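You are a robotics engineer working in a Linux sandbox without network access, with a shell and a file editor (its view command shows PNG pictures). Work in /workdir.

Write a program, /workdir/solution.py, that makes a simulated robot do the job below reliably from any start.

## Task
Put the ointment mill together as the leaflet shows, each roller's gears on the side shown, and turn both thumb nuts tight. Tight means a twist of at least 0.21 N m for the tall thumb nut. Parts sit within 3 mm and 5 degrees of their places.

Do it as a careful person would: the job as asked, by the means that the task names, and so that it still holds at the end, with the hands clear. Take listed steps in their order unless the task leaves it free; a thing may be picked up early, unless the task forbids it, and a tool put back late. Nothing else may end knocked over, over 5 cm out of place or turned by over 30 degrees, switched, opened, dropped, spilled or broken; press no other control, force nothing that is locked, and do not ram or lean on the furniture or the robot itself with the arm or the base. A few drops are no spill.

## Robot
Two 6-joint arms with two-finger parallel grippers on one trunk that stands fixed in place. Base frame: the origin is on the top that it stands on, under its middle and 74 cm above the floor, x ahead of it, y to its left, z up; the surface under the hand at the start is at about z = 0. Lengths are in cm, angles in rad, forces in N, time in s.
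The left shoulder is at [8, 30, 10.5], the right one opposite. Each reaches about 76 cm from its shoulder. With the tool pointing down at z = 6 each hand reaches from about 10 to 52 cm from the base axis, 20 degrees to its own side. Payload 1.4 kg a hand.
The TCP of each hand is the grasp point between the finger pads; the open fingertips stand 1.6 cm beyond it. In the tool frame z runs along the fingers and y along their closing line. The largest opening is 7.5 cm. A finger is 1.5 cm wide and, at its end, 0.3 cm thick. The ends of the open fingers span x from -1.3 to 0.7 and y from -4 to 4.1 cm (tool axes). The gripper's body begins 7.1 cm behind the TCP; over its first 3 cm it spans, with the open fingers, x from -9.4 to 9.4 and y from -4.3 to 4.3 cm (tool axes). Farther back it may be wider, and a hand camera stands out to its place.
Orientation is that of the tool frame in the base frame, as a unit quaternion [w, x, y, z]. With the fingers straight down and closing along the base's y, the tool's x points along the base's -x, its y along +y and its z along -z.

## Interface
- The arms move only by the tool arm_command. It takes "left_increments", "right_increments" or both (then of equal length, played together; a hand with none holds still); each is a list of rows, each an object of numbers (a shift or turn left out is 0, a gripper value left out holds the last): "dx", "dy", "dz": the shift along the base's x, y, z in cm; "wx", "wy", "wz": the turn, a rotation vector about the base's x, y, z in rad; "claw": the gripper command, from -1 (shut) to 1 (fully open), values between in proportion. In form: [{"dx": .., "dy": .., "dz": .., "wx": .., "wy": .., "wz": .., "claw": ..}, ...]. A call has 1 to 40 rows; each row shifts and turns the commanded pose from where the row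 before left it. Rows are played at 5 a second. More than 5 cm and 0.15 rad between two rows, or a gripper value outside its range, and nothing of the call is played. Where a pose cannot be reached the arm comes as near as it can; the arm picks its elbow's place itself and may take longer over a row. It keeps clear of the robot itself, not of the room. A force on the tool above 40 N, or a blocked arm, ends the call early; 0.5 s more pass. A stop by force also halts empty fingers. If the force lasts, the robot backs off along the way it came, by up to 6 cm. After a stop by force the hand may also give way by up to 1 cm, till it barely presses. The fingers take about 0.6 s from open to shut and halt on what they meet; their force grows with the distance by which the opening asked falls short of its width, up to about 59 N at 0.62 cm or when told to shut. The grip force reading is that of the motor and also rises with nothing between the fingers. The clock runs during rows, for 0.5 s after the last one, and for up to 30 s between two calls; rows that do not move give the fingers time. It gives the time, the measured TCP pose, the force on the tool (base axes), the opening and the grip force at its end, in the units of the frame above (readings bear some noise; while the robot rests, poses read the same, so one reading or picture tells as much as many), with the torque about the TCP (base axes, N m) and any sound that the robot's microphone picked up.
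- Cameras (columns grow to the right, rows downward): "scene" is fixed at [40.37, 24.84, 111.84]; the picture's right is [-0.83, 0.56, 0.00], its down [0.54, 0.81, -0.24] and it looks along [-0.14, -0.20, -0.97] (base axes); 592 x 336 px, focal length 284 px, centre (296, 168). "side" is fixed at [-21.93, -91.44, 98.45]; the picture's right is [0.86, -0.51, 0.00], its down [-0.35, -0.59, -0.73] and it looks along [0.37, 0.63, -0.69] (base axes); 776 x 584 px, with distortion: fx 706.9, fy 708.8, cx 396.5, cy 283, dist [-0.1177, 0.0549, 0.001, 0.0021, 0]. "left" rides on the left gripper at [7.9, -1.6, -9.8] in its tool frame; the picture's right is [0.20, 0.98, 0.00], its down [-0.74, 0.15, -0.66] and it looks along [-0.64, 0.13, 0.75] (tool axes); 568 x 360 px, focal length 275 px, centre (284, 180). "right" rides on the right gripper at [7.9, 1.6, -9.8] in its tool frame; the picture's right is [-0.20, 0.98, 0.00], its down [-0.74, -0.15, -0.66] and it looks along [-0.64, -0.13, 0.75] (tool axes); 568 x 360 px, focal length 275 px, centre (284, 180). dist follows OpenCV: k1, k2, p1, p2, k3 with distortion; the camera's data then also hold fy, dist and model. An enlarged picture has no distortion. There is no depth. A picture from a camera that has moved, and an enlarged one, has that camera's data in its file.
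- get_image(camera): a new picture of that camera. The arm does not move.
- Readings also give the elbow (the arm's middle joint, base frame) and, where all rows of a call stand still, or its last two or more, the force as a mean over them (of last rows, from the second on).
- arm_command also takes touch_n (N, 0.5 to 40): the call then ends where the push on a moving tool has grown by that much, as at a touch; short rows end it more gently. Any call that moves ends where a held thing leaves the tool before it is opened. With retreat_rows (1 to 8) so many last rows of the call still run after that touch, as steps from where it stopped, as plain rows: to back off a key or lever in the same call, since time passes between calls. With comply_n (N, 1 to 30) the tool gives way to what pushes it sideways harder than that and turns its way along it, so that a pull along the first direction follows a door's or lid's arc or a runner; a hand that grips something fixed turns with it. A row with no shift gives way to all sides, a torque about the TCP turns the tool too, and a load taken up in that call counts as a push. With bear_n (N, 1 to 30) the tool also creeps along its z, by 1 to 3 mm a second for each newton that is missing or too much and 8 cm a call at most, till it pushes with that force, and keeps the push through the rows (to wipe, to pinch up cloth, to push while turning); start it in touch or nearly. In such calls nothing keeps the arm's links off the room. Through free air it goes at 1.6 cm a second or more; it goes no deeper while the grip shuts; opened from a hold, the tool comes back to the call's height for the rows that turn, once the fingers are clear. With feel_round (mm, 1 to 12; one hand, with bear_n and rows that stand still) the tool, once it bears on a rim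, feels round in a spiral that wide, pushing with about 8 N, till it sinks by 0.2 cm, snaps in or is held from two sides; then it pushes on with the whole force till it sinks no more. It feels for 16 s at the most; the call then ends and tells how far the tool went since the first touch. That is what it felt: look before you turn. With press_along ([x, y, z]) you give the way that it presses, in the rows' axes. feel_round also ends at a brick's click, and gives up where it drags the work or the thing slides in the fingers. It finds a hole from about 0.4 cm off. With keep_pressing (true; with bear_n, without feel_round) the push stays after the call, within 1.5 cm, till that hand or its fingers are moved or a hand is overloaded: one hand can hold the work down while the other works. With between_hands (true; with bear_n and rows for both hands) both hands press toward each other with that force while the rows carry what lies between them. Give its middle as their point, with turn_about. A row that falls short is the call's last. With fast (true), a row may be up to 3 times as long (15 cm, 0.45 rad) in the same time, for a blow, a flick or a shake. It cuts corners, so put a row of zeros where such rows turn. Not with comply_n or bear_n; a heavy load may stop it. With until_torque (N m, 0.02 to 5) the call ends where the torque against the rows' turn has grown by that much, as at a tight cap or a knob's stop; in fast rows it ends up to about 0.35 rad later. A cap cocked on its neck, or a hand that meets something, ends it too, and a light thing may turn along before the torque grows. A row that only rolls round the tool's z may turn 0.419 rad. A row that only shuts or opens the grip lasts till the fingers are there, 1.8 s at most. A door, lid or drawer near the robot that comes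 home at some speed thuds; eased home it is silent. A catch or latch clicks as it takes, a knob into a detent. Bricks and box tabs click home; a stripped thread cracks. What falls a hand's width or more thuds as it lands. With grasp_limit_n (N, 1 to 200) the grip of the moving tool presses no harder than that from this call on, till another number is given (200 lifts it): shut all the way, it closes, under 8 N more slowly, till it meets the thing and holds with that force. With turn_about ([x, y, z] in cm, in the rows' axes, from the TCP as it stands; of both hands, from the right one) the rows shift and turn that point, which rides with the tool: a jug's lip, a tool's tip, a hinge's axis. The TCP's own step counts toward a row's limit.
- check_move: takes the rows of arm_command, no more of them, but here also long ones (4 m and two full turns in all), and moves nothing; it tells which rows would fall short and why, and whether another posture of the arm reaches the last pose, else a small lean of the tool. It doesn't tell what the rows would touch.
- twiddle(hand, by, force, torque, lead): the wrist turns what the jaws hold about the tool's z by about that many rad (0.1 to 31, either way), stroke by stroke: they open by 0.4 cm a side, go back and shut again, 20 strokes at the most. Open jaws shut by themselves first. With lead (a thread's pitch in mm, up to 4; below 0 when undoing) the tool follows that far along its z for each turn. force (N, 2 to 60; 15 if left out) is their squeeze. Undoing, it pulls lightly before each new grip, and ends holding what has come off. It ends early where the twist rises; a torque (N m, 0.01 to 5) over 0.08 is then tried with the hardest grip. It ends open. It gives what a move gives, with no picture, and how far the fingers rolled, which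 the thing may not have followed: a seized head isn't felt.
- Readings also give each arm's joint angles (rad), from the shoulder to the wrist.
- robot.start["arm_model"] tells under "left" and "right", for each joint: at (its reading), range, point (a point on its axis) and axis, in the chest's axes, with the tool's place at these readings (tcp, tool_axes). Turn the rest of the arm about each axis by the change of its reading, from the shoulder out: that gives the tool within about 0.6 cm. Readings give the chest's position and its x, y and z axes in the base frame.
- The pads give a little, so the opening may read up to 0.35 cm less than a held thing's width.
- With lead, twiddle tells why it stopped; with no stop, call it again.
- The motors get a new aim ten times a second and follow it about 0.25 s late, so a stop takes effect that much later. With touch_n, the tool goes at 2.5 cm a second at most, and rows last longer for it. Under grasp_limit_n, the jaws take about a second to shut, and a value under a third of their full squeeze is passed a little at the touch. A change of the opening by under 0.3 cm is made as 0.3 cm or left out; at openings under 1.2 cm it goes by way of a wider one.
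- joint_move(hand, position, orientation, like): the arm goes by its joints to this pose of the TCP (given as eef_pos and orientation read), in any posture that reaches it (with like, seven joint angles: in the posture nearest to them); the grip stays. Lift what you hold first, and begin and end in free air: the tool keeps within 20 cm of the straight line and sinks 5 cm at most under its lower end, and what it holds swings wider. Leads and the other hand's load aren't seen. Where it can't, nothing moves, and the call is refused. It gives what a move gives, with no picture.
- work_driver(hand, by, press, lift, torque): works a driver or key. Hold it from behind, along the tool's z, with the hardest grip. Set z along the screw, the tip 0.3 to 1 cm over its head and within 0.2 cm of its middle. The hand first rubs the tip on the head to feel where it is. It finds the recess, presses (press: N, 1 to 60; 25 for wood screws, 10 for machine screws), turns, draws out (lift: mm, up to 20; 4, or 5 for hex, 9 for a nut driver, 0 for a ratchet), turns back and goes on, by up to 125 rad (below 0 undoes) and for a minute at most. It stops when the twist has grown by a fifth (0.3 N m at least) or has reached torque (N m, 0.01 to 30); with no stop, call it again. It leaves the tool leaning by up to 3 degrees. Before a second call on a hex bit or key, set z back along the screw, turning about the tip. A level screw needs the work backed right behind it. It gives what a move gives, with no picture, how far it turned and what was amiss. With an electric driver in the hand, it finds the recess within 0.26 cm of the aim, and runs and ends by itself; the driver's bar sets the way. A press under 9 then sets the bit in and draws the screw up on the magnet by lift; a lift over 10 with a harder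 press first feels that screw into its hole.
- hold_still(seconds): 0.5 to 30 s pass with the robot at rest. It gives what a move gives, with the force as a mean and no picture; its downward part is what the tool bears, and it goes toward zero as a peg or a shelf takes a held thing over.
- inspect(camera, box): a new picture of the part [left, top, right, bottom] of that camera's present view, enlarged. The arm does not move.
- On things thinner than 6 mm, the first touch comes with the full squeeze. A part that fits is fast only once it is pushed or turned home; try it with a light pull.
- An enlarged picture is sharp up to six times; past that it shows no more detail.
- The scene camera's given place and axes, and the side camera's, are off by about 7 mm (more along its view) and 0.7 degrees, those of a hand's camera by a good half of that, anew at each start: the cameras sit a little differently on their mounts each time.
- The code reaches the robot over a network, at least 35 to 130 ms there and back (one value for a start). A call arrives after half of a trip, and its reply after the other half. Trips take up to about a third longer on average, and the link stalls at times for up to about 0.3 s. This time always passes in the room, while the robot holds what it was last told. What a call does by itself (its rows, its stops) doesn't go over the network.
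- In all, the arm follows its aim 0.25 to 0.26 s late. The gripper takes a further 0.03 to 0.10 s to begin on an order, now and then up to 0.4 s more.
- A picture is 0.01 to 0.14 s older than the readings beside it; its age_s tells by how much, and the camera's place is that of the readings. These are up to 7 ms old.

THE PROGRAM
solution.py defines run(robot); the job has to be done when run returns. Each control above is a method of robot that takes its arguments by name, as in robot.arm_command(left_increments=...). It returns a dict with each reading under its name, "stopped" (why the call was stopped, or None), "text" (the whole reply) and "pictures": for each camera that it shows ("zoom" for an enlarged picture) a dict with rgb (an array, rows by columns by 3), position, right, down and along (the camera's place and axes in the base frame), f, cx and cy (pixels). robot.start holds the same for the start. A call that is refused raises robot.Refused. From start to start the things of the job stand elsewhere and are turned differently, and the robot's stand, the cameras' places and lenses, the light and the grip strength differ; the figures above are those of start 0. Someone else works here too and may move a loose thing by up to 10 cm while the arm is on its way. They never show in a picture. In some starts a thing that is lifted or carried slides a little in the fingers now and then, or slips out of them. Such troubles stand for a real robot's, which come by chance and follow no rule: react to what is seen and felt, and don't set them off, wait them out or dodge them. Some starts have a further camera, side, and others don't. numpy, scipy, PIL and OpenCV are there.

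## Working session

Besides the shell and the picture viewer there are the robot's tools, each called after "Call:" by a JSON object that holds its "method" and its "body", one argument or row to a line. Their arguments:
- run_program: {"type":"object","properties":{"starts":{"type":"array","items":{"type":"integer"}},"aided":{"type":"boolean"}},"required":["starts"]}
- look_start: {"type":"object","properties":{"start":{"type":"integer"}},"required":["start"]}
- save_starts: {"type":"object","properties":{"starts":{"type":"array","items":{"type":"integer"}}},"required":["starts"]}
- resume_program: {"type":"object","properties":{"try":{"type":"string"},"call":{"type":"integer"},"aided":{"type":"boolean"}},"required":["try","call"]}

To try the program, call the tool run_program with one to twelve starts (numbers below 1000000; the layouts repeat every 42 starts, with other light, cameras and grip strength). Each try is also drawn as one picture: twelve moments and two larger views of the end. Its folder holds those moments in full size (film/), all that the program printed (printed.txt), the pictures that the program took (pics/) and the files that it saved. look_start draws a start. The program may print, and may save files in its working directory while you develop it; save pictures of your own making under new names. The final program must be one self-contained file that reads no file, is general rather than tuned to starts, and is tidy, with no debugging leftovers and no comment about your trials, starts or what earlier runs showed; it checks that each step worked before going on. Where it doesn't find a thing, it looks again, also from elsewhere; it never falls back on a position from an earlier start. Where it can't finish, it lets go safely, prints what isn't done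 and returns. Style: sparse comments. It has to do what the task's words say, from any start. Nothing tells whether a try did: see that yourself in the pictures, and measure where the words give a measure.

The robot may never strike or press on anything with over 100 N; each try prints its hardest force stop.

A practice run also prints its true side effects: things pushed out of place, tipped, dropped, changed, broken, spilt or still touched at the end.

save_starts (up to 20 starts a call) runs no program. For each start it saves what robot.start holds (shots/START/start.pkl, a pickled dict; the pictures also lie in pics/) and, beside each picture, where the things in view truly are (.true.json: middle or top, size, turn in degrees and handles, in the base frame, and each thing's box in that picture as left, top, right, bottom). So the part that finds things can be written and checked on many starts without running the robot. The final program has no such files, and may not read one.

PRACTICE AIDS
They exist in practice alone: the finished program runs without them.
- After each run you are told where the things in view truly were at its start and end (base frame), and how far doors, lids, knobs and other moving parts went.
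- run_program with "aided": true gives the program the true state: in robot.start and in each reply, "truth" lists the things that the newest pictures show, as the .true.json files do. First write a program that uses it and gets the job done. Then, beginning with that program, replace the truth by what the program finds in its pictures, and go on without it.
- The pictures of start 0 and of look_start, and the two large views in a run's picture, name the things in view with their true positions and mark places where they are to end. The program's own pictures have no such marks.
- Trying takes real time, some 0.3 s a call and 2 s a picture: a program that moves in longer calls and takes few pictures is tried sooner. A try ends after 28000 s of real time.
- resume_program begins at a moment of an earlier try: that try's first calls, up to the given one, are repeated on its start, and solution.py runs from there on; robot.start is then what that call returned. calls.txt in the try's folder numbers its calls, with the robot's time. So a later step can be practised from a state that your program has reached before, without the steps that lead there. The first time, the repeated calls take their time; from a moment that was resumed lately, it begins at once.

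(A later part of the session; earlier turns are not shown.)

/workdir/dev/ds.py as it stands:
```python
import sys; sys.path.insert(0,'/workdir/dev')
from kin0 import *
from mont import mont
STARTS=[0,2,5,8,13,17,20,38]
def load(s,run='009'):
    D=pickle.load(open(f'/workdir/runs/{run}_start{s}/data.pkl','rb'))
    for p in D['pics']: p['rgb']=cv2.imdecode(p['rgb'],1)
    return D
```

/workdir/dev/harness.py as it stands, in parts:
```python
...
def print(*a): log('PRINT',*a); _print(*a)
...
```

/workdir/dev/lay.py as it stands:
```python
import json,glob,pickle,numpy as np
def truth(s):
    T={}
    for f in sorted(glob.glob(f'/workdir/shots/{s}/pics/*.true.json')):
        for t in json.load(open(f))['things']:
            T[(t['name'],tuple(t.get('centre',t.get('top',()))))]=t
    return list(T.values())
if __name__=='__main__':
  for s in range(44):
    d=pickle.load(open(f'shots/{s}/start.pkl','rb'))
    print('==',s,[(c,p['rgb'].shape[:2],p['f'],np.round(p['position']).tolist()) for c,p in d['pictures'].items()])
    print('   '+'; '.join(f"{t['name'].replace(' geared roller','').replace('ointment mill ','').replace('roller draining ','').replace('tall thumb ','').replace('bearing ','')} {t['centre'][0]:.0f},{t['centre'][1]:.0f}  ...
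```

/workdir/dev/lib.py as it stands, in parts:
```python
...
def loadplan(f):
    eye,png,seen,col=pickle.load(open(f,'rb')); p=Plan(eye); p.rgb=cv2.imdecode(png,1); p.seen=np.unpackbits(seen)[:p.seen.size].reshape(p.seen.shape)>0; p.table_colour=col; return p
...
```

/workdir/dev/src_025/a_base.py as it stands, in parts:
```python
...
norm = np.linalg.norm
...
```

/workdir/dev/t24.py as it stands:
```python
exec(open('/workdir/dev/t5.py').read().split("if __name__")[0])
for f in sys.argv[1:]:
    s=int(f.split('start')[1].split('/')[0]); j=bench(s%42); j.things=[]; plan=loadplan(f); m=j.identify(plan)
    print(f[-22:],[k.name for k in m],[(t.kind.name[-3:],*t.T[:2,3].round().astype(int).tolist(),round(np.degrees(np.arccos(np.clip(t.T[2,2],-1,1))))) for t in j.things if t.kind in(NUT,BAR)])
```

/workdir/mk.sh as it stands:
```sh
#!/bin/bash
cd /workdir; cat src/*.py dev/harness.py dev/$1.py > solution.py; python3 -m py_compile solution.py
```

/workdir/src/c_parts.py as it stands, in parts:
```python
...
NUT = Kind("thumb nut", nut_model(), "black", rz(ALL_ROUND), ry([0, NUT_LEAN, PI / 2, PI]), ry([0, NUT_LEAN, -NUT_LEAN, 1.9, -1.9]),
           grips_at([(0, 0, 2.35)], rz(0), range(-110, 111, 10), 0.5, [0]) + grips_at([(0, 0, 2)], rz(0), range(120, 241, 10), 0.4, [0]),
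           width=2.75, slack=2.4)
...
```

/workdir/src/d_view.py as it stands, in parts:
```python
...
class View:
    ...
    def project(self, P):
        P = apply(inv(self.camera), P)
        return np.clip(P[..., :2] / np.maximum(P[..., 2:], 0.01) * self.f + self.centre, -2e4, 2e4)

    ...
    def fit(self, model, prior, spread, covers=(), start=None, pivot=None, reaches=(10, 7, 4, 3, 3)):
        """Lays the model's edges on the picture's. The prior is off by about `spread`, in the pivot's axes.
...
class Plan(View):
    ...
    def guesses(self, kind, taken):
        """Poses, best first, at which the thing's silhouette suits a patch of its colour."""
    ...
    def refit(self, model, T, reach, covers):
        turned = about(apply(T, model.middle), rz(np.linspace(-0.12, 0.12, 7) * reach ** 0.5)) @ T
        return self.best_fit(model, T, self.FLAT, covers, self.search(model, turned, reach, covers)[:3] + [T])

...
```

```bash
cd /workdir; python3 dev/t24.py runs/025_start138/plan003.pkl runs/025_start134/plan164.pkl runs/025_start140/plan{146,174,184}.pkl runs/026_start19/plan{037,104}.pkl runs/026_start22/plan{032,121}.pkl runs/026_start23/plan032.pkl; W=150 ./lg 26 23 "477#216" "follow|grips|trim" | head -40
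```

```text
5_start138/plan003.pkl ['leaflet'] [('bar', 47, -41, 0), ('bar', 54, -19, 0), ('nut', 30, 19, 0), ('nut', 46, 13, 0)]
5_start134/plan164.pkl ['frame', 'green roller', 'drip pan', 'hopper', 'bearing bar', 'bearing bar', 'thumb nut'] [('nut', 48, 41, 69)]
5_start140/plan146.pkl ['frame', 'green roller', 'drip pan', 'bearing bar', 'bearing bar', 'thumb nut'] [('nut', 17, 29, 0)]
5_start140/plan174.pkl ['frame', 'green roller', 'drip pan', 'hopper', 'bearing bar', 'bearing bar', 'thumb nut'] [('nut', 17, 29, 0)]
5_start140/plan184.pkl ['frame', 'green roller', 'drip pan', 'hopper', 'bearing bar', 'bearing bar', 'thumb nut'] [('nut', 25, 15, 90)]
26_start19/plan037.pkl [] [('bar', 18, -53, 90), ('bar', 37, -44, 90), ('nut', 46, 15, 0), ('nut', 42, 49, 90)]
26_start19/plan104.pkl ['frame'] [('bar', 33, 1, 0), ('bar', 33, -13, 0), ('nut', 46, 15, 0), ('nut', 42, 49, 90)]
26_start22/plan032.pkl ['thumb nut'] [('bar', 50, 49, 90), ('bar', 42, -48, 90), ('nut', 27, 54, 0)]
26_start22/plan121.pkl ['frame', 'thumb nut'] [('bar', 31, 12, 0), ('bar', 32, -2, 0), ('nut', 35, 52, 0)]
26_start23/plan032.pkl [] [('bar', 41, -38, 90), ('bar', 19, -48, 90), ('nut', 33, 45, 69), ('nut', 26, 46, 90)]
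477#216 fit v49 bearing bar q83 n155 p84 [0.01 0. 0.01] [0 2 1]
477#216 fit v49 bearing bar q83 n155 p84 [0.01 0.01 0.01] [-4 3 2]
477#216 load [-7.22 3.01 27.57] TRUE [-7.2 4. 28.7] yaw 65 tilt 39 mine-true [0.1 0. 0.3] y-18 F [0. 1. -3.]
477#216 MOVE bearing bar left grip [-4.6 -0. 4.2] [0.34 0. -0.94] from [22.5 -2. 27.6] tilt 38 to [32.2 1.4 9.1] 1.0 fit_in
488#219 claw (np.float64(5.0),) 5.0 [-0.05 -0.02 -0.01]
489#221 fit v50 bearing bar q69 n133 p40 [0. -0.23 -0.02] [-5 7 11]
489#221 fit v50 bearing bar q69 n134 p40 [-0.02 -0.22 -0.03] [-8 -3 20]
489#221 MOVE bearing bar left grip [-4. 0. 4.2] [-0.17 0. -0.98] from [22.5 -2.3 27.5] tilt 39 to [19.1 37.4 0. ] 1.0 put_down
497#223 claw (np.float64(5.0),) 5.0 [0.01 0.01 0.01]
498#225 fit v51 bearing bar q75 n37 p46 [-0.06 0.14 -0.15] [-2 2 -4]
498#225 fit v51 bearing bar q74 n37 p47 [-0.09 0.17 -0.13] [-3 2 -5]
498#225 MOVE bearing bar left grip [-4.8 0. 4.1] [0.5 0. -0.87] from [22.4 -2.1 27.4] tilt 39 to [32.2 1.4 9.1] 1.0 fit_in
504#227 claw (np.float64(5.0),) 5.0 [0. 0. 0.]
505#229 fit v52 bearing bar q76 n137 p43 [0.33 -0.35 0.06] [-5 0 6]
505#229 fit v52 bearing bar q76 n137 p43 [0.33 -0.35 0.06] [-5 0 6]
505#229 MOVE bearing bar left grip [-3.8 0. 4.2] [-0.34 -0. -0.94] from [22.8 -2.5 27.5] tilt 39 to [12.7 9.7 0. ] 1.0 put_down
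513#231 claw (np.float64(5.0),) 5.0 [0. -0.01 0.05]
514#233 fit v53 bearing bar q77 n44 p49 [-0.13 0.36 -0.1 ] [-3 2 -11]
514#233 fit v53 bearing bar q77 n44 p49 [-0.13 0.36 -0.1 ] [-3 2 -11]
514#233 MOVE bearing bar left grip [-4.4 0. 4.2] [0.17 -0. -0.98] from [22.6 -2.1 27.4] tilt 39 to [32.2 1.4 9.1] 1.0 fit_in
519#235 claw (np.float64(5.0),) 5.0 [0.01 0. 0. ]
520#237 fit v54 bearing bar q72 n126 p43 [0.11 -0.38 -0.11] [1 0 8]
520#237 fit v54 bearing bar q72 n126 p43 [0.11 -0.38 -0.11] [1 0 8]
520#237 MOVE bearing bar left grip [-3.6 0. 4.1] [-0.5 -0. -0.87] from [22.7 -2.5 27.3] tilt 39 to [44.8 43.5 0. ] 1.0 put_down
527#239 claw (np.float64(5.0),) 5.0 [-0.01 -0.01 0.01]
528#241 fit v55 bearing bar q78 n42 p41 [-0. 0.14 0.07] [-1 2 -9]
528#241 fit v55 bearing bar q78 n42 p41 [-0. 0.14 0.07] [-1 2 -9]
528#241 MOVE bearing bar left grip [-4.6 0. 4.2] [0.34 0. -0.94] from [22.7 -2.3 27.4] tilt 39 to [32.2 1.4 9.1] 1.0 fit_in
533#243 claw (np.float64(5.0),) 5.0 [0. 0. 0.]
534#245 fit v56 bearing bar q69 n133 p42 [0. -0.09 0.08] [-3 -4 6]
534#245 fit v56 bearing bar q69 n133 p42 [0.01 -0.09 0.08] [-3 -4 6]
534#245 TROUBLE the bearing bar does not stay in its place
551#251 fit v57 bearing bar q83 n155 p89 [-0.01 0. -0.01] [-3 -1 3]
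551#251 fit v57 bearing bar q83 n155 p89 [-0.01 0.02 -0.03] [-2 -3 4]
551#251 load [-2.54 -17.67 5.19] TRUE [-0.5 -17.3 5.1] yaw 136 tilt 91 mine-true [-0. -0.2 0.1] y-84 F [1. -1. -2.]
555#253 claw (np.float64(5.6),) 5.6 [0.1 0. -0. ]
559#256 fit v58 bearing bar q84 n221 p78 [-0.07 0.04 0.01] [-4 -3 2]
559#256 fit v58 bearing bar q84 n221 p78 [-0.07 0.04 0.01] [-4 -3 2]
568#266 FRAMEFIT [-0. -0.01 0. 0. -0. -0.01] 0.7551565472078645
568#266 FRAMEFIT [0. 0.06 0. 0. 0. -0. ] 0.6702723288353232
```

```bash
cd /workdir; grep "identify" runs/026_start22/log.txt | cut -c1-70 | head -3;  grep "MOVE thumb" runs/026_start22/log.txt | sed 's/grip.*from//; s/ to .*//' | head -5; python3 - <<'E'
exec(open('/workdir/dev/lib.py').read())
plan=loadplan('/workdir/runs/026_start22/plan032.pkl'); u,v=plan.project(np.array([[31,53,0.]]))[0].astype(int)
cv2.imwrite('/workdir/dev/m.png',cv2.resize(plan.rgb[v-80:v+80,max(0,u-100):u+100,::-1],None,fx=2.5,fy=2.5))
for s,T in plan.guesses(NUT,plan.seen&False):
    if norm(T[:2,3]-(35,52))<4: print(round(s,2),T[:3,3],T[2,2].round(2),round(plan.fit(NUT.model,T,plan.FLAT).share,2),round(plan.refit(NUT.model,T,1,()).share,2))
E
```

```text
18#14 identify v1 11s missing [] frame[-2.2 -0.5]0 leaflet[-3.7 0.3]4 
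348#152 identify v32 12s missing ['thumb nut'] frame[0.6 0.8]2 leaflet
819#394 identify v89 3s missing ['thumb nut'] frame[0.6 0.8]2 leaflet[
262#102 MOVE thumb nut left  [55.4 39.1 -0. ] tilt 0
300#122 MOVE thumb nut left  [25.7 58.4 -0. ] tilt 0
788#371 MOVE thumb nut left  [26.6 54. -0. ] tilt 0
798#375 MOVE thumb nut left  [23.7 53. -0.1] tilt 0
819#394 MOVE thumb nut left  [33.4 50.7 -0. ] tilt 0
```

View /workdir/dev/m.png

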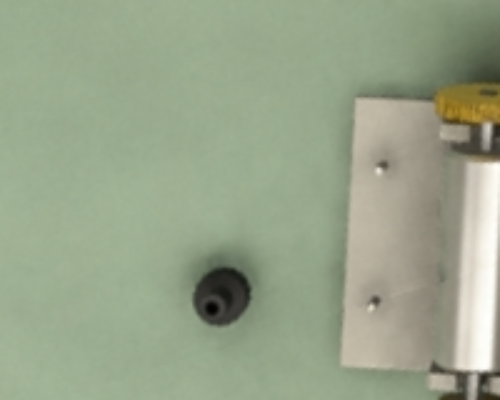

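```bash
cd /workdir; tail -22 dev/t5.py; (timeout 500 python3 dev/t5.py 19 20 21 22 23 24 > /tmp/a1 2>&1 &  timeout 500 python3 dev/t5.py 25 26 27 28 29 30 > /tmp/a2 2>&1; wait); cut -c1-220 /tmp/a1 /tmp/a2 | head -30; ./mk.sh x2
```

```text
        a.read=a.reach(shift(*LIFT*(not o.load))@th.T@g0); a.load,a.hold=th,inv(g)
        if o.load: o.load=None; o.opening+=2; o.read=o.reach(withdrawn(o.tool))
        j.trace+='/'*round(norm(gap(g,g0)[3:])/.2)+a.name[0]; return True
    def down(a,T,up=LIFT):
        th,g=a.load,inv(a.hold); go(a,a.reach(shift(*up)@T@g)); a.load=None; th.T=T; a.opening+=th.kind.slack; a.read=a.reach(withdrawn(T@g))
        j.trace+=f"{np.degrees(np.arccos(-(T@g)[2,2])):.0f}"+'_'*int(T[2,2]<.9 and th.kind not in ROLLERS); return th
    def fit(seat,a,T): down(a,T,seat.approach).fitted=True
    def look(a): j.trace+='H'
    j.travel,j.pick,j.put_down,j.fit_in,j.look,j.inspect_load=go,pick,down,fit,look,lambda *a:1
    return j
def attempt(j,seat):
    j.trace=''
    try: j.bring(seat)
    except Trouble as e:
        j.trace+='FAIL'; th=next(t for t in j.things if t.kind is seat.kind and not t.fitted); th.T=j.frame.T@seat.T; th.fitted=True
        for a in j.arms: a.load=None; a.read=a.stance()
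    return j.trace
if __name__=='__main__':
  for s in map(int,sys.argv[1:]):
    j=fake(bench(s)); t0=time.time()
    out=[seat.kind.name.split()[0 if seat.kind in ROLLERS else -1][:3]+':'+attempt(j,seat) for seat in SEATS]
    print(s,j.frame.T[:2,3].round(),f'{time.time()-t0:.0f}s',' '.join(out),flush=True)
19 [30. -5.] 34s pan:r20 red:l21 yel:l55 gre:r45 bar:r20 bar:r0r20 hop://r20 nut:l20 nut:l30 chu:r20r10
20 [30. 10.] 30s pan:r30 red:l21 yel:l55 gre:l45 bar:r0l20 bar:r30 hop:r30 nut:l30 nut:l20 chu:r30l30
21 [30. 15.] 38s pan:r0l10 red:l21 yel:l48 gre:l45 bar:r0l10 bar:r40 hop:r40 nut:l20 nut:l30 chu:r10
22 [30.  5.] 29s pan:l30 red:l21 yel:l55 gre:l45 bar:r10l20 bar:r10r20 hop:r30 nut:l20 nut:l30 chu:r30
23 [30. -5.] 25s pan:r10 red:l25 yel:l55 gre:l45 bar:r20 bar:r20 hop:r20 nut:l20 nut:l30 chu:r10r10
24 [30. 15.] 25s pan:r30 red:l21 yel:l48 gre:l45 bar:r0l20 bar:l40 hop:r40 nut:l10 nut:l30 chu:r0l30
25 [30. 15.] 24s pan:l30 red:l21 yel:l48 gre:l45 bar://l10 bar:/r20 hop:r40 nut:l20 nut:l30 chu:r30
26 [ 30. -15.] 26s pan:r10 red:l33 yel:l55 gre:l46 bar:r10r20 bar:r30 hop:r10 nut:l30 nut:r50 chu:r20
27 [30. 15.] 29s pan:r30 red:l21 yel:l48 gre:l45 bar:r30l20 bar:/r20 hop:r40 nut:l20 nut:l20 chu:l30
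28 [30. -5.] 28s pan:r10 red:l25 yel:l55 gre:l45 bar:r30 bar:r10 hop:r20 nut:l20 nut:r20 chu:r20
29 [ 30. -15.] 33s pan:r0r10 red:r21 yel:l55 gre:r45 bar:r0r20 bar:r20 hop:r10 nut:l30 nut:l50 chu:r20
30 [30. 15.] 33s pan:r30 red:l21 yel:l48 gre:l45 bar:r0l20 bar:r40 hop:l40 nut:l20 nut:l20 chu:l20r10
```

Call:
{"method": "run_program", "body": {
  "starts": [145,146,147,148,149,150,151,152,153,154,155,156],
  "aided": true
}}

```text
start 145: the program ran to its end; ended at 1825 s after 946 calls; force stops 0; side effects: none; picture: runs/027_start145/film.png
truly, at the start (base frame, cm): drip pan middle [40.7, -25.1, 0.9], turned -151.0 degrees; outlet chute middle [55.3, -47.4, 3.3], turned 104.0 degrees; feed hopper middle [21.5, -37.9, 1.9], turned 175.0 degrees; bearing bar middle [16.9, -52.2, 1.8], turned 24.0 degrees; bearing bar middle [42.0, -45.9, 1.8], turned 14.0 degrees; red geared roller middle [30.9, 19.4, 3.9], turned -14.0 degrees; yellow geared roller middle [31.8, 26.9, 3.9], turned -14.0 degrees; green geared roller middle [28.2, 12.3, 3.9], turned -14.0 degrees; tall thumb nut middle [46.0, 15.0, 1.5], turned -53.0 degrees; tall thumb nut middle [41.8, 42.5, 1.5], turned -67.0 degrees; roller draining rack middle [30.6, 22.0, 2.3], turned -14.0 degrees; ointment mill frame middle [30.4, -5.0, 7.2], turned -90.0 degrees; cream base tub middle [69.9, 55.0, 7.0], turned -78.0 degrees; leaflet middle [61.1, -9.3, 13.3], turned -88.0 degrees
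truly, at the end (base frame, cm): drip pan middle [32.9, -4.8, 3.9], turned -90.0 degrees; outlet chute middle [23.6, -5.1, 6.3], turned -90.0 degrees; feed hopper middle [35.0, -4.9, 12.6], turned -90.0 degrees; bearing bar middle [33.0, 1.2, 10.9], turned -90.0 degrees; bearing bar middle [33.0, -11.3, 10.9], turned -90.0 degrees; red geared roller middle [37.0, -6.0, 8.5], turned -90.0 degrees; yellow geared roller middle [32.9, -5.1, 8.5], turned -90.0 degrees; green geared roller middle [28.7, -5.1, 8.5], turned -90.0 degrees; tall thumb nut middle [35.0, 1.2, 14.6], turned -117.0 degrees; tall thumb nut middle [35.0, -11.3, 14.6], turned 176.0 degrees

start 146: the program ran to its end; ended at 2133 s after 1084 calls; force stops 0; side effects: none; picture: runs/027_start146/film.png
truly, at the start (base frame, cm): drip pan middle [37.5, -12.6, 0.9], turned 175.0 degrees; outlet chute middle [59.9, -19.3, 3.3], turned 104.0 degrees; feed hopper middle [18.1, -11.1, 1.9], turned -175.0 degrees; bearing bar middle [29.4, -36.2, 1.8], turned 144.0 degrees; bearing bar middle [40.3, -31.6, 1.8], turned -173.0 degrees; red geared roller middle [25.5, 39.0, 3.9], turned -1.0 degrees; yellow geared roller middle [24.7, 46.5, 3.9], turned -1.0 degrees; green geared roller middle [24.5, 31.5, 3.9], turned -1.0 degrees; tall thumb nut middle [27.9, 23.0, 1.5], turned 2.0 degrees; tall thumb nut middle [40.5, 27.6, 1.5], turned 10.0 degrees; leaflet middle [58.2, 17.9, 13.3], turned -98.0 degrees; roller draining rack middle [24.6, 41.5, 2.3], turned -1.0 degrees; ointment mill frame middle [30.4, 10.0, 7.2], turned -90.0 degrees; batch label box middle [69.9, -48.0, 2.5], turned -102.0 degrees
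truly, at the end (base frame, cm): drip pan middle [32.8, 10.0, 3.9], turned -91.0 degrees; outlet chute middle [23.6, 10.1, 6.3], turned -90.0 degrees; feed hopper middle [34.9, 10.0, 12.6], turned -90.0 degrees; bearing bar middle [32.9, 16.3, 10.9], turned -90.0 degrees; bearing bar middle [32.9, 3.8, 10.9], turned -90.0 degrees; red geared roller middle [37.1, 9.0, 8.5], turned -90.0 degrees; yellow geared roller middle [32.9, 10.1, 8.5], turned -90.0 degrees; green geared roller middle [28.8, 10.1, 8.5], turned -90.0 degrees; tall thumb nut middle [35.0, 16.2, 14.6], turned 6.0 degrees; tall thumb nut middle [35.0, 3.7, 14.6], turned -108.0 degrees; roller draining rack middle [24.6, 41.5, 2.3], turned -1.0 degrees

start 147: the program ran to its end; ended at 2858 s after 1337 calls; force stops 0; side effects: none; picture: runs/027_start147/film.png
truly, at the start (base frame, cm): drip pan middle [14.4, -6.1, 0.9], turned -100.0 degrees; outlet chute middle [37.2, -9.2, 3.3], turned 154.0 degrees; feed hopper middle [22.9, -30.9, 1.9], turned -62.0 degrees; bearing bar middle [35.6, -23.0, 1.8], turned 20.0 degrees; bearing bar middle [54.7, -18.2, 1.8], turned -37.0 degrees; red geared roller middle [39.1, 40.7, 3.9], turned 13.0 degrees; yellow geared roller middle [36.6, 47.8, 3.9], turned 13.0 degrees; green geared roller middle [39.9, 33.2, 3.9], turned 13.0 degrees; tall thumb nut middle [36.9, 63.9, 1.5], turned -168.0 degrees; tall thumb nut middle [52.1, 57.7, 1.5], turned 146.0 degrees; roller draining rack middle [37.7, 42.9, 2.3], turned 13.0 degrees; ointment mill frame middle [30.4, 15.0, 7.2], turned -90.0 degrees; leaflet middle [64.8, 13.4, 13.3], turned -88.0 degrees; batch label box middle [69.9, -43.0, 2.5], turned -102.0 degrees
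truly, at the end (base frame, cm): drip pan middle [32.8, 14.9, 3.9], turned -91.0 degrees; outlet chute middle [23.6, 14.9, 6.3], turned -90.0 degrees; feed hopper middle [35.0, 15.1, 12.6], turned 90.0 degrees; bearing bar middle [33.0, 8.7, 10.9], turned -90.0 degrees; bearing bar middle [33.0, 21.2, 10.9], turned -90.0 degrees; red geared roller middle [37.0, 14.1, 8.5], turned -90.0 degrees; yellow geared roller middle [33.0, 14.9, 8.5], turned -90.0 degrees; green geared roller middle [28.6, 15.0, 8.5], turned -90.0 degrees; tall thumb nut middle [35.0, 8.8, 14.6], turned 79.0 degrees; tall thumb nut middle [35.0, 21.3, 14.6], turned 78.0 degrees

start 148: the program ran to its end; ended at 1773 s after 930 calls; force stops 0; side effects: none; picture: runs/027_start148/film.png
truly, at the start (base frame, cm): drip pan middle [25.1, -17.5, 0.9], turned 67.0 degrees; outlet chute middle [42.6, -15.0, 3.3], turned -87.0 degrees; feed hopper middle [27.1, -38.2, 1.9], turned -42.0 degrees; bearing bar middle [36.0, -11.6, 1.8], turned -172.0 degrees; bearing bar middle [47.7, -31.1, 1.8], turned 139.0 degrees; red geared roller middle [29.3, 32.1, 3.9], turned -3.0 degrees; yellow geared roller middle [28.9, 39.6, 3.9], turned -3.0 degrees; green geared roller middle [28.0, 24.7, 3.9], turned -3.0 degrees; tall thumb nut middle [25.6, 57.5, 1.5], turned 97.0 degrees; tall thumb nut middle [55.0, 38.1, 1.5], turned -112.0 degrees; roller draining rack middle [28.6, 34.6, 2.3], turned -3.0 degrees; ointment mill frame middle [30.4, 5.0, 7.2], turned -90.0 degrees; leaflet middle [62.3, -1.8, 13.3], turned -97.0 degrees; batch label box middle [69.9, -53.0, 2.5], turned -102.0 degrees
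truly, at the end (base frame, cm): drip pan middle [32.9, 4.8, 3.9], turned 90.0 degrees; outlet chute middle [23.5, 4.9, 6.3], turned -90.0 degrees; feed hopper middle [35.1, 5.0, 12.6], turned 90.0 degrees; bearing bar middle [32.9, -1.3, 10.9], turned -90.0 degrees; bearing bar middle [32.9, 11.2, 10.9], turned -90.0 degrees; red geared roller middle [37.0, 4.0, 8.5], turned -90.0 degrees; yellow geared roller middle [32.9, 4.9, 8.5], turned -90.0 degrees; green geared roller middle [28.7, 5.1, 8.5], turned -90.0 degrees; tall thumb nut middle [35.0, -1.2, 14.6], turned -31.0 degrees; tall thumb nut middle [35.0, 11.3, 14.6], turned 159.0 degrees; roller draining rack middle [28.6, 34.6, 2.3], turned -3.0 degrees

start 149: the program ran to its end; ended at 1706 s after 902 calls; force stops 0; side effects: none; picture: runs/027_start149/film.png
truly, at the start (base frame, cm): drip pan middle [27.7, -27.5, 0.9], turned 138.0 degrees; outlet chute middle [50.8, -35.6, 3.3], turned 98.0 degrees; feed hopper middle [31.4, -54.6, 1.9], turned -136.0 degrees; bearing bar middle [43.4, -33.3, 1.8], turned 173.0 degrees; bearing bar middle [51.4, -51.1, 1.8], turned -142.0 degrees; red geared roller middle [36.7, 19.9, 3.9], turned -3.0 degrees; yellow geared roller middle [36.1, 27.4, 3.9], turned -3.0 degrees; green geared roller middle [35.5, 12.5, 3.9], turned -3.0 degrees; tall thumb nut middle [51.2, 42.5, 1.5], turned 77.0 degrees; tall thumb nut middle [49.1, 12.2, 1.5], turned 110.0 degrees; roller draining rack middle [35.9, 22.4, 2.3], turned -3.0 degrees; ointment mill frame middle [30.4, -5.0, 7.2], turned -90.0 degrees; leaflet middle [67.0, -7.8, 13.3], turned -90.0 degrees; cream base tub middle [69.9, 55.0, 7.0], turned -78.0 degrees
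truly, at the end (base frame, cm): drip pan middle [32.8, -4.8, 3.9], turned -89.0 degrees; outlet chute middle [23.6, -5.0, 6.3], turned -90.0 degrees; feed hopper middle [34.9, -4.9, 12.6], turned -90.0 degrees; bearing bar middle [32.9, 1.2, 10.9], turned -90.0 degrees; bearing bar middle [32.9, -11.3, 10.9], turned -90.0 degrees; red geared roller middle [37.1, -6.0, 8.5], turned -90.0 degrees; yellow geared roller middle [32.9, -5.0, 8.5], turned -90.0 degrees; green geared roller middle [28.7, -5.0, 8.5], turned -90.0 degrees; tall thumb nut middle [35.0, 1.3, 14.6], turned -90.0 degrees; tall thumb nut middle [35.0, -11.2, 14.6], turned 41.0 degrees

start 150: the program ran to its end; ended at 2026 s after 965 calls; force stops 0; side effects: none; picture: runs/027_start150/film.png
truly, at the start (base frame, cm): drip pan middle [26.1, -7.4, 0.9], turned -50.0 degrees; outlet chute middle [47.5, -2.7, 3.3], turned 49.0 degrees; feed hopper middle [48.3, -28.9, 1.9], turned 142.0 degrees; bearing bar middle [36.6, -21.9, 1.8], turned -2.0 degrees; bearing bar middle [30.9, -25.6, 1.8], turned -155.0 degrees; red geared roller middle [31.8, 39.5, 3.9], turned 32.0 degrees; yellow geared roller middle [27.0, 45.4, 3.9], turned 32.0 degrees; green geared roller middle [35.0, 32.7, 3.9], turned 32.0 degrees; tall thumb nut middle [46.6, 22.3, 1.5], turned 11.0 degrees; tall thumb nut middle [58.4, 52.0, 1.5], turned -14.0 degrees; roller draining rack middle [29.7, 41.1, 2.3], turned 32.0 degrees; batch label box middle [69.9, -43.0, 2.5], turned -102.0 degrees; ointment mill frame middle [30.4, 15.0, 7.2], turned -90.0 degrees
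truly, at the end (base frame, cm): drip pan middle [32.8, 15.1, 3.9], turned -91.0 degrees; outlet chute middle [23.6, 15.0, 6.3], turned -90.0 degrees; feed hopper middle [35.1, 15.1, 12.6], turned -90.0 degrees; bearing bar middle [32.9, 21.3, 10.9], turned -91.0 degrees; bearing bar middle [32.9, 8.8, 10.9], turned -90.0 degrees; red geared roller middle [37.1, 14.0, 8.5], turned -90.0 degrees; yellow geared roller middle [32.9, 15.0, 8.5], turned -90.0 degrees; green geared roller middle [28.7, 15.1, 8.5], turned -90.0 degrees; tall thumb nut middle [35.0, 21.3, 14.6], turned -12.0 degrees; tall thumb nut middle [35.0, 8.8, 14.6], turned -40.0 degrees; roller draining rack middle [29.7, 41.2, 2.3], turned 32.0 degrees

start 151: the program ran to its end; ended at 1544 s after 814 calls; force stops 0; side effects: none; picture: runs/027_start151/film.png
truly, at the start (base frame, cm): drip pan middle [17.1, -10.7, 0.9], turned -113.0 degrees; outlet chute middle [36.7, -12.7, 3.3], turned -62.0 degrees; feed hopper middle [24.7, -27.8, 1.9], turned -28.0 degrees; bearing bar middle [52.1, -0.2, 1.8], turned -20.0 degrees; bearing bar middle [44.0, -35.0, 1.8], turned 151.0 degrees; red geared roller middle [36.1, 45.3, 3.9], turned 21.0 degrees; yellow geared roller middle [32.6, 52.0, 3.9], turned 21.0 degrees; green geared roller middle [37.9, 38.0, 3.9], turned 21.0 degrees; tall thumb nut middle [54.8, 49.3, 1.5], turned 177.0 degrees; tall thumb nut middle [25.0, 27.6, 1.5], turned 180.0 degrees; roller draining rack middle [34.4, 47.3, 2.3], turned 21.0 degrees; batch label box middle [69.9, -43.0, 2.5], turned -102.0 degrees; ointment mill frame middle [30.4, 15.0, 7.2], turned -90.0 degrees
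truly, at the end (base frame, cm): drip pan middle [32.9, 14.8, 3.9], turned -90.0 degrees; outlet chute middle [23.5, 14.9, 6.3], turned -90.0 degrees; feed hopper middle [35.0, 14.9, 12.6], turned 90.0 degrees; bearing bar middle [32.9, 21.3, 10.9], turned -90.0 degrees; bearing bar middle [32.9, 8.7, 10.9], turned -90.0 degrees; red geared roller middle [37.0, 14.2, 8.5], turned -90.0 degrees; yellow geared roller middle [32.9, 15.1, 8.5], turned -90.0 degrees; green geared roller middle [28.7, 15.0, 8.5], turned -90.0 degrees; tall thumb nut middle [35.0, 21.3, 14.6], turned 122.0 degrees; tall thumb nut middle [35.0, 8.8, 14.6], turned 146.0 degrees

start 152: the program ran to its end; ended at 954 s after 507 calls; force stops 0; side effects: none; picture: runs/027_start152/film.png
truly, at the start (base frame, cm): drip pan middle [35.6, -41.6, 0.9], turned -87.0 degrees; outlet chute middle [50.4, -22.6, 3.3], turned -98.0 degrees; feed hopper middle [16.4, -47.1, 1.9], turned -13.0 degrees; bearing bar middle [38.9, -62.1, 1.8], turned 8.0 degrees; bearing bar middle [58.9, -42.2, 1.8], turned -118.0 degrees; red geared roller middle [30.3, 7.3, 3.9], turned 7.0 degrees; yellow geared roller middle [28.6, 14.6, 3.9], turned 7.0 degrees; green geared roller middle [30.3, -0.3, 3.9], turned 7.0 degrees; tall thumb nut middle [42.4, 20.9, 1.5], turned 71.0 degrees; tall thumb nut middle [18.4, 26.6, 1.5], turned -143.0 degrees; ointment mill frame middle [30.4, -15.0, 7.2], turned -90.0 degrees; roller draining rack middle [29.1, 9.6, 2.3], turned 7.0 degrees; leaflet middle [66.3, -15.0, 13.3], turned -90.0 degrees; cream base tub middle [69.9, 45.0, 7.0], turned -78.0 degrees
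truly, at the end (base frame, cm): drip pan middle [32.9, -14.8, 3.9], turned 90.0 degrees; outlet chute middle [50.4, -22.6, 3.3], turned -98.0 degrees; feed hopper middle [16.4, -47.1, 1.9], turned -13.0 degrees; bearing bar middle [31.8, -20.4, 12.3], turned 23.0 degrees; bearing bar middle [32.9, -8.7, 10.9], turned -90.0 degrees; red geared roller middle [37.2, -15.9, 8.5], turned -90.0 degrees; yellow geared roller middle [32.9, -14.9, 8.5], turned -90.0 degrees; green geared roller middle [28.8, -15.0, 8.5], turned -90.0 degrees; tall thumb nut middle [42.4, 20.9, 1.5], turned 71.0 degrees; tall thumb nut middle [18.4, 26.6, 1.5], turned -143.0 degrees
aise Trouble(f"no {seat.kind.name} is to be seen")
<run_path>.Trouble: no bearing bar is to be seen

start 153: the program ran to its end; ended at 1964 s after 1025 calls; force stops 0; side effects: none; picture: runs/027_start153/film.png
truly, at the start (base frame, cm): drip pan middle [23.8, -3.1, 0.9], turned -64.0 degrees; outlet chute middle [47.0, -2.8, 3.3], turned -90.0 degrees; feed hopper middle [31.9, -19.3, 1.9], turned -143.0 degrees; bearing bar middle [59.6, -12.0, 1.8], turned 90.0 degrees; bearing bar middle [33.4, -32.7, 1.8], turned 65.0 degrees; red geared roller middle [27.4, 39.7, 3.9], turned -14.0 degrees; yellow geared roller middle [28.3, 47.2, 3.9], turned -14.0 degrees; green geared roller middle [24.8, 32.6, 3.9], turned -14.0 degrees; tall thumb nut middle [42.7, 27.1, 1.5], turned 138.0 degrees; tall thumb nut middle [45.3, 41.8, 1.5], turned 58.0 degrees; ointment mill frame middle [30.4, 15.0, 7.2], turned -90.0 degrees; roller draining rack middle [27.1, 42.2, 2.3], turned -14.0 degrees; leaflet middle [64.2, 21.0, 13.3], turned -86.0 degrees; batch label box middle [69.9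, -43.0, 2.5], turned -102.0 degrees
truly, at the end (base frame, cm): drip pan middle [32.9, 14.7, 3.9], turned -90.0 degrees; outlet chute middle [23.5, 15.1, 6.3], turned -90.0 degrees; feed hopper middle [35.0, 14.9, 12.6], turned -90.0 degrees; bearing bar middle [32.9, 8.7, 10.9], turned -90.0 degrees; bearing bar middle [33.0, 21.3, 10.9], turned -90.0 degrees; red geared roller middle [37.1, 14.0, 8.5], turned -90.0 degrees; yellow geared roller middle [32.9, 15.0, 8.5], turned -90.0 degrees; green geared roller middle [28.8, 14.9, 8.5], turned -90.0 degrees; tall thumb nut middle [35.0, 21.2, 14.6], turned 109.0 degrees; tall thumb nut middle [35.0, 8.7, 14.6], turned -24.0 degrees; roller draining rack middle [27.1, 42.3, 2.3], turned -14.0 degrees

start 154: the program ran to its end; ended at 2172 s after 1178 calls; force stops 0; side effects: none; picture: runs/027_start154/film.png
truly, at the start (base frame, cm): drip pan middle [28.3, -21.8, 0.9], turned -85.0 degrees; outlet chute middle [46.9, -28.7, 3.3], turned -165.0 degrees; feed hopper middle [27.2, -35.6, 1.9], turned 4.0 degrees; bearing bar middle [61.0, -44.3, 1.8], turned -104.0 degrees; bearing bar middle [19.4, -47.2, 1.8], turned -17.0 degrees; red geared roller middle [43.8, 17.1, 3.9], turned -19.0 degrees; yellow geared roller middle [45.4, 24.5, 3.9], turned -19.0 degrees; green geared roller middle [40.5, 10.3, 3.9], turned -19.0 degrees; tall thumb nut middle [32.9, 40.3, 1.5], turned -26.0 degrees; tall thumb nut middle [28.0, 8.1, 1.5], turned 85.0 degrees; roller draining rack middle [43.8, 19.7, 2.3], turned -19.0 degrees; ointment mill frame middle [30.4, -5.0, 7.2], turned -90.0 degrees; leaflet middle [66.3, -5.0, 13.3], turned -90.0 degrees; cream base tub middle [69.9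, 55.0, 7.0], turned -78.0 degrees
truly, at the end (base frame, cm): drip pan middle [32.8, -4.9, 3.9], turned -89.0 degrees; outlet chute middle [23.6, -4.9, 6.3], turned -90.0 degrees; feed hopper middle [35.1, -5.0, 12.6], turned 90.0 degrees; bearing bar middle [32.9, 1.3, 10.9], turned -90.0 degrees; bearing bar middle [32.9, -11.2, 10.9], turned -90.0 degrees; red geared roller middle [37.0, -6.0, 8.5], turned -90.0 degrees; yellow geared roller middle [32.9, -5.0, 8.5], turned -90.0 degrees; green geared roller middle [28.8, -5.0, 8.5], turned -90.0 degrees; tall thumb nut middle [35.0, -11.2, 14.6], turned -133.0 degrees; tall thumb nut middle [35.0, 1.3, 14.6], turned 112.0 degrees

start 155: the program ran to its end; ended at 1686 s after 838 calls; force stops 0; side effects: none; picture: runs/027_start155/film.png
truly, at the start (base frame, cm): drip pan middle [22.6, -31.5, 0.9], turned 87.0 degrees; outlet chute middle [44.9, -33.7, 3.3], turned 8.0 degrees; feed hopper middle [16.1, -53.4, 1.9], turned -53.0 degrees; bearing bar middle [37.8, -50.0, 1.8], turned 5.0 degrees; bearing bar middle [45.9, -44.9, 1.8], turned -48.0 degrees; red geared roller middle [26.2, 8.1, 3.9], turned -34.0 degrees; yellow geared roller middle [29.6, 14.9, 3.9], turned -34.0 degrees; green geared roller middle [21.3, 2.4, 3.9], turned -34.0 degrees; tall thumb nut middle [43.0, 17.7, 1.5], turned 132.0 degrees; tall thumb nut middle [39.3, 31.9, 1.5], turned 103.0 degrees; ointment mill frame middle [30.4, -15.0, 7.2], turned -90.0 degrees; roller draining rack middle [26.8, 10.7, 2.3], turned -34.0 degrees; leaflet middle [66.6, -14.7, 13.3], turned -91.0 degrees; cream base tub middle [69.9, 45.0, 7.0], turned -78.0 degrees
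truly, at the end (base frame, cm): drip pan middle [32.7, -14.9, 3.9], turned -89.0 degrees; outlet chute middle [23.6, -15.0, 6.3], turned -90.0 degrees; feed hopper middle [34.9, -14.9, 12.6], turned 90.0 degrees; bearing bar middle [32.8, -8.8, 10.9], turned -90.0 degrees; bearing bar middle [33.0, -21.2, 10.9], turned -90.0 degrees; red geared roller middle [37.1, -15.8, 8.5], turned -90.0 degrees; yellow geared roller middle [32.9, -15.0, 8.5], turned -90.0 degrees; green geared roller middle [28.8, -15.0, 8.5], turned -90.0 degrees; tall thumb nut middle [35.0, -8.7, 14.6], turned 55.0 degrees; tall thumb nut middle [35.0, -21.2, 14.6], turned 39.0 degrees

start 156: the program ran to its end; ended at 1689 s after 889 calls; force stops 0; side effects: none; picture: runs/027_start156/film.png
truly, at the start (base frame, cm): drip pan middle [16.2, -3.0, 0.9], turned -90.0 degrees; outlet chute middle [46.6, 7.6, 3.3], turned 81.0 degrees; feed hopper middle [17.8, -20.6, 1.9], turned -84.0 degrees; bearing bar middle [35.9, -24.9, 1.8], turned -5.0 degrees; bearing bar middle [55.9, -12.3, 1.8], turned -117.0 degrees; red geared roller middle [33.2, 39.2, 3.9], turned -10.0 degrees; yellow geared roller middle [33.7, 46.7, 3.9], turned -10.0 degrees; green geared roller middle [31.0, 32.0, 3.9], turned -10.0 degrees; tall thumb nut middle [49.5, 44.9, 1.5], turned 154.0 degrees; tall thumb nut middle [33.8, 59.5, 1.5], turned 129.0 degrees; roller draining rack middle [32.8, 41.8, 2.3], turned -10.0 degrees; ointment mill frame middle [30.4, 15.0, 7.2], turned -90.0 degrees; leaflet middle [63.6, 16.7, 13.3], turned -94.0 degrees; batch label box middle [69.9, -43.0, 2.5], turned -102.0 degrees
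truly, at the end (base frame, cm): drip pan middle [32.8, 15.0, 3.9], turned -91.0 degrees; outlet chute middle [23.5, 15.0, 6.3], turned -90.0 degrees; feed hopper middle [35.1, 15.1, 12.6], turned -90.0 degrees; bearing bar middle [32.9, 21.2, 10.9], turned -90.0 degrees; bearing bar middle [32.9, 8.8, 10.9], turned -90.0 degrees; red geared roller middle [37.2, 14.1, 8.5], turned -90.0 degrees; yellow geared roller middle [33.0, 15.0, 8.5], turned -90.0 degrees; green geared roller middle [28.6, 15.0, 8.5], turned -90.0 degrees; tall thumb nut middle [35.0, 21.3, 14.6], turned 86.0 degrees; tall thumb nut middle [35.0, 8.8, 14.6], turned 10.0 degrees
```

```bash
cd /workdir; ./tr 27; W=170 ./lg 27 152 "CHECKPOINT 5" "grips|FRAMEFIT" | head -50
```

```text
145: 
146: 1542 KEY heard thud;1567 the fingers missed the thumb nut;
147: 585 STOPPED stopped in row 8 (left hand): the held thing left the tool; the;586 the left arm stopped: stopped in row 8 (left hand): the held thing left;749 the fingers missed the bearing bar;762 STOPPED stopped in row 16 (right hand): the held thing left the tool; t;763 the right arm stopped: stopped in row 16 (right hand): the held thing l;2x 924 the fingers missed the bearing bar;6x 1432 no bearing bar is to be seen;
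148: 
149: 1572 STOPPED stopped in row 17 (right hand): the held thing left the tool; ;1572 the right arm stopped: stopped in row 17 (right hand): the held thing ;
150: 1362 the fingers missed the thumb nut;
151: 
152: 2x 404 the green roller is not where it was seen;883 STOPPED stopped in row 20 (right hand): the held thing left the tool; t;884 the right arm stopped: stopped in row 20 (right hand): the held thing l;9x 892 no bearing bar is to be seen;892 EXC ['run:1787', 'main:1796', 'persist:1612', '_exc:1755', 'install:160;
153: 861 STOPPED stopped in row 9 (right hand): the held thing left the tool; th;862 the right arm stopped: stopped in row 9 (right hand): the held thing le;1396 STOPPED stopped in row 17 (left hand): the held thing left the tool; t;1397 the left arm stopped: stopped in row 17 (left hand): the held thing le;
154: 906 the bearing bar does not go in;
155: 1554 STOPPED stopped in row 18 (right hand): the held thing left the tool; ;1554 the right arm stopped: stopped in row 18 (right hand): the held thing ;
156: 
796#394 CHECKPOINT 5 cpu 131
796#394 MOVE bearing bar right grip [0.2 -0. 4.2] [-0.17 0. -0.98] from [38.6 -62.9 0. ] tilt 0 to [28.5 -39.1 0. ] 1.0 put_down
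806#395 follow r 28 [38.3 -62.2 9.4] err [-0.26 0.05 0.14] [-3 -13 16 -4 0 3] w 3.43
807#396 claw (np.float64(5.0),) 5.03 [0. -0.02 0.02]
808#398 fit v108 bearing bar q74 n158 p60 [-1.94 -0.69 1.03] [-4 -5 -38]
808#398 fit v108 bearing bar q75 n158 p60 [-1.94 -0.69 1.03] [-4 -4 -37]
808#398 fit v108 bearing bar q75 n158 p60 [0.37 0.97 1.02] [-4 -3 -155]
808#398 fit v108 bearing bar q75 n158 p60 [0.38 0.97 1.03] [-4 -4 -154]
808#398 fit v108 bearing bar q46 n217 p62 [-0.45 -0.07 -0.02] [-2 2 -20]
808#398 fit v108 bearing bar q47 n219 p61 [-0.43 -0.07 0.09] [-4 0 -22]
808#398 fit v108 bearing bar q43 n149 p74 [-0.12 -1.08 -0.02] [-2 -1 -21]
808#398 fit v108 bearing bar q43 n210 p74 [0.27 -4.27 0.05] [0 3 -14]
808#398 fit v108 bearing bar q46 n219 p63 [-0.4 -0.03 0.29] [-7 0 -25]
808#398 fit v108 bearing bar q46 n217 p64 [-0.45 -0.07 -0.03] [-1 2 -19]
814#399 follow r 3 [36.6 -63.2 8.1] err [-0.07 -0.11 -0.17] [-2 6 -3 1 -1 0] w 5.03
816#401 fit v109 bearing bar q72 n131 p58 [-0.15 -0.1 -0.12] [-2 10 2]
816#401 fit v109 bearing bar q72 n131 p58 [-0.15 -0.1 -0.12] [-2 10 2]
819#402 follow r 4 [36.5 -63.4 5.1] err [-0.04 0.08 -0.15] [1 -4 12 -8 0 3] w 5.03
820#404 fit v110 bearing bar q72 n149 p53 [0. 0.24 0.1 ] [0 -2 0]
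820#404 fit v110 bearing bar q70 n149 p53 [0. 0.24 0.11] [-2 -2 0]
820#404 trim {} [-0.05 -0.13 -0.06] -> [-0.05 -0.13 -0.06] 0
822#405 claw (0,) 1.36 [0.02 -0.03 0.02]
824#406 follow r 6 [36.6 -63.4 10. ] err [0.05 -0. 0.26] [0 -2 -7 5 0 -4] w 1.36
826#408 fit v111 bearing bar q73 n93 p60 [0.03 -0.02 0.03] [-6 -5 -6]
826#408 fit v111 bearing bar q79 n95 p60 [0.02 -0.1 0.1 ] [-40 3 -1]
826#408 load [8.12 -47.53 5.81] TRUE [8.5 -47.1 6.5] yaw 8 tilt 1 mine-true [-1.5 -0.6 1.1] y96 F [-0. 0. -3.]
833#409 follow r 25 [28.7 -39.1 8.6] err [0.15 0.04 -0.01] [4 4 -3 -4 -1 -8] w 1.36
834#411 fit v112 bearing bar q76 n95 p62 [0. 0.01 0. ] [-4 2 -1]
834#411 fit v112 bearing bar q80 n95 p61 [0.01 0.08 0.09] [34 -11 6]
834#411 load [-0.39 -23.23 4.49] TRUE [0.1 -23.1 6. ] yaw 163 tilt 2 mine-true [-1. -0.1 0.3] y-108 F [1. -0. -4.]
837#412 follow r 8 [28.5 -39.2 4.6] err [-0.04 -0.04 0.7 ] [-1 -15 -15 25 -3 -6] w 1.36
838#413 claw (np.float64(3.4),) 3.35 [0.42 -0.09 0.02]
841#414 follow r 7 [28.6 -39.5 9.7] err [-0.02 0.12 0.1 ] [5 -8 3 -1 -1 -6] w 3.35
842#416 fit v113 bearing bar q84 n112 p74 [0.19 -0.04 0.01] [-4 -27 2]
842#416 fit v113 bearing bar q77 n117 p63 [0.15 -0.04 0.03] [1 -11 4]
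842#416 MOVE bearing bar right grip [-0.2 -0. 4.2] [0.17 -0. -0.98] from [28.7 -39.1 0. ] tilt 1 to [32. -22.1 9.1] 1.0 fit_in
852#417 follow r 20 [28.6 -38.3 9.4] err [-0.19 0.18 0.16] [1 -2 -4 13 3 8] w 3.35
854#418 claw (np.float64(5.0),) 4.96 [0.01 -0.01 0.01]
855#420 fit v114 bearing bar q88 n117 p81 [-0.24 -0.57 0.08] [3 13 -4]
855#420 fit v114 bearing bar q88 n117 p81 [-0.24 -0.57 0.09] [3 13 -4]
855#420 fit v114 bearing bar q89 n103 p77 [0.1 0.09 0.19] [-1 8 -51]
855#420 fit v114 bearing bar q89 n103 p77 [0.1 0.09 0.19] [-1 8 -51]
855#420 fit v114 bearing bar q55 n188 p49 [-0.2 -0.81 0.05] [0 3 82]
855#420 fit v114 bearing bar q58 n130 p53 [1.09 3.2 0.03] [0 2 76]
855#420 fit v114 bearing bar q68 n192 p69 [0.27 0.75 0.2 ] [6 10 -50]
855#420 fit v114 bearing bar q67 n192 p69 [0.27 0.75 0.2 ] [6 10 -50]
855#420 fit v114 bearing bar q55 n188 p44 [-0.2 -0.8 0.05] [0 3 82]
855#420 fit v114 bearing bar q58 n130 p52 [1.09 3.2 0.04] [0 2 76]
863#421 follow r 3 [28.6 -39.2 7.4] err [-0.02 0.01 0.05] [-4 -3 1 0 5 3] w 4.96
864#423 fit v115 bearing bar q69 n126 p56 [0.02 0.28 0.17] [-3 4 2]
```

```bash
cd /workdir; for s in 147 149 152 153 155; do echo == $s; grep -B4 -A3 "STOPPED" runs/027_start$s/log.txt | grep -v "TROUBLE\|grips\|fit v\|FRAMEFIT" | sed 's/ frame \[[^]]*\] -90//; s/mine-true.*//; s/err.*] w/w/' | cut -c1-210; done
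```

```text
== 147
582#284 trim {} [0.32 0.07 -0.2 ] -> [0.18 0.18 -0.13] 2
583#285 claw (0,) 1.38 [0.05 -0.15 0.03]
585#286 STOPPED stopped in row 8 (left hand): the held thing left the tool; the commanded pose is now the measured one
587#288 claw (1.5,) 1.5 [0.02 0.01 -0. ]
589#289 follow l 4 [18.3 -5.2 12.8] w 1.5
--
746#356 claw (np.float64(3.4),) 3.38 [0.77 0.65 -0.46]
749#357 follow l 7 [32.3 0.9 31.8] w 3.4
758#358 follow l 37 [-4. 51.8 24.7] w 3.4
762#360 STOPPED stopped in row 16 (right hand): the held thing left the tool; the commanded pose is now the measured one
764#362 claw (1.5,) 1.5 [-0.01 0. 0. ]
766#363 follow r 4 [21.6 -6.5 16.1] w 1.5
== 149
1565#818 trim {} [0.38 -0.03 0.27] -> [0.09 0.1 0.13] 1
1566#819 claw (0,) 2.64 [-0.06 -0.1 -0.01]
1567#820 TWIST False 1 0.19 z 13.23 TRUE [4.6 -6.2 14.6] yaw 76 til
1572#821 STOPPED stopped in row 17 (right hand): the held thing left the tool; the commanded pose is now the measured one
1574#823 claw (5.15,) 5.15 [0.04 0.07 0.03]
1579#824 follow r 18 [34.8 -11.6 16.9] w 5.15
== 152
875#429 follow r 6 [28.3 -38.7 9.3] w 1.35
876#431 load [-0.82 -23.42 4.87] TRUE [-0.4 -23.2 6.3] yaw 164 tilt 1 
883#432 STOPPED stopped in row 20 (right hand): the held thing left the tool; the commanded pose is now the measured one
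891#434 follow r 31 [-4.7 -51. 24.2] w 0.0
== 153
857#392 trim {} [-0.06 -0.21 0.08] -> [0.08 -0.07 -0.06] 2
858#393 claw (0,) 4.3 [-0.02 0.04 -0. ]
861#394 STOPPED stopped in row 9 (right hand): the held thing left the tool; the commanded pose is now the measured one
863#396 claw (1.5,) 1.49 [0. -0.01 -0. ]
865#397 follow r 4 [31.9 -19.6 9.8] w 1.49
--
1390#683 trim {} [-0.13 -0.86 0.57] -> [-0.35 -0.61 0.02] 8
1391#684 claw (0,) 2.58 [-0.05 0.03 -0. ]
1392#685 TWIST False 1 0.13 z 13.20 TRUE [4.6 6.2 14.7] yaw 160 ti
1396#686 STOPPED stopped in row 17 (left hand): the held thing left the tool; the commanded pose is now the measured one
1398#688 claw (5.15,) 5.21 [0. 0. 0.]
1403#689 follow l 17 [34.5 21.4 17. ] w 5.21
== 155
1544#755 trim {} [0.63 -0.28 0.62] -> [0.18 -0.04 -0.01] 1
1546#756 claw (0,) 2.69 [-0.16 -0. -0. ]
1549#759 TWIST False 3 0.19 z 13.20 TRUE [4.6 -6.2 14.6] yaw 43 til
1554#760 STOPPED stopped in row 18 (right hand): the held thing left the tool; the commanded pose is now the measured one
1556#762 claw (5.15,) 5.18 [0. 0.03 0. ]
1561#763 follow r 19 [33.8 -22.1 16.9] w 5.18
```

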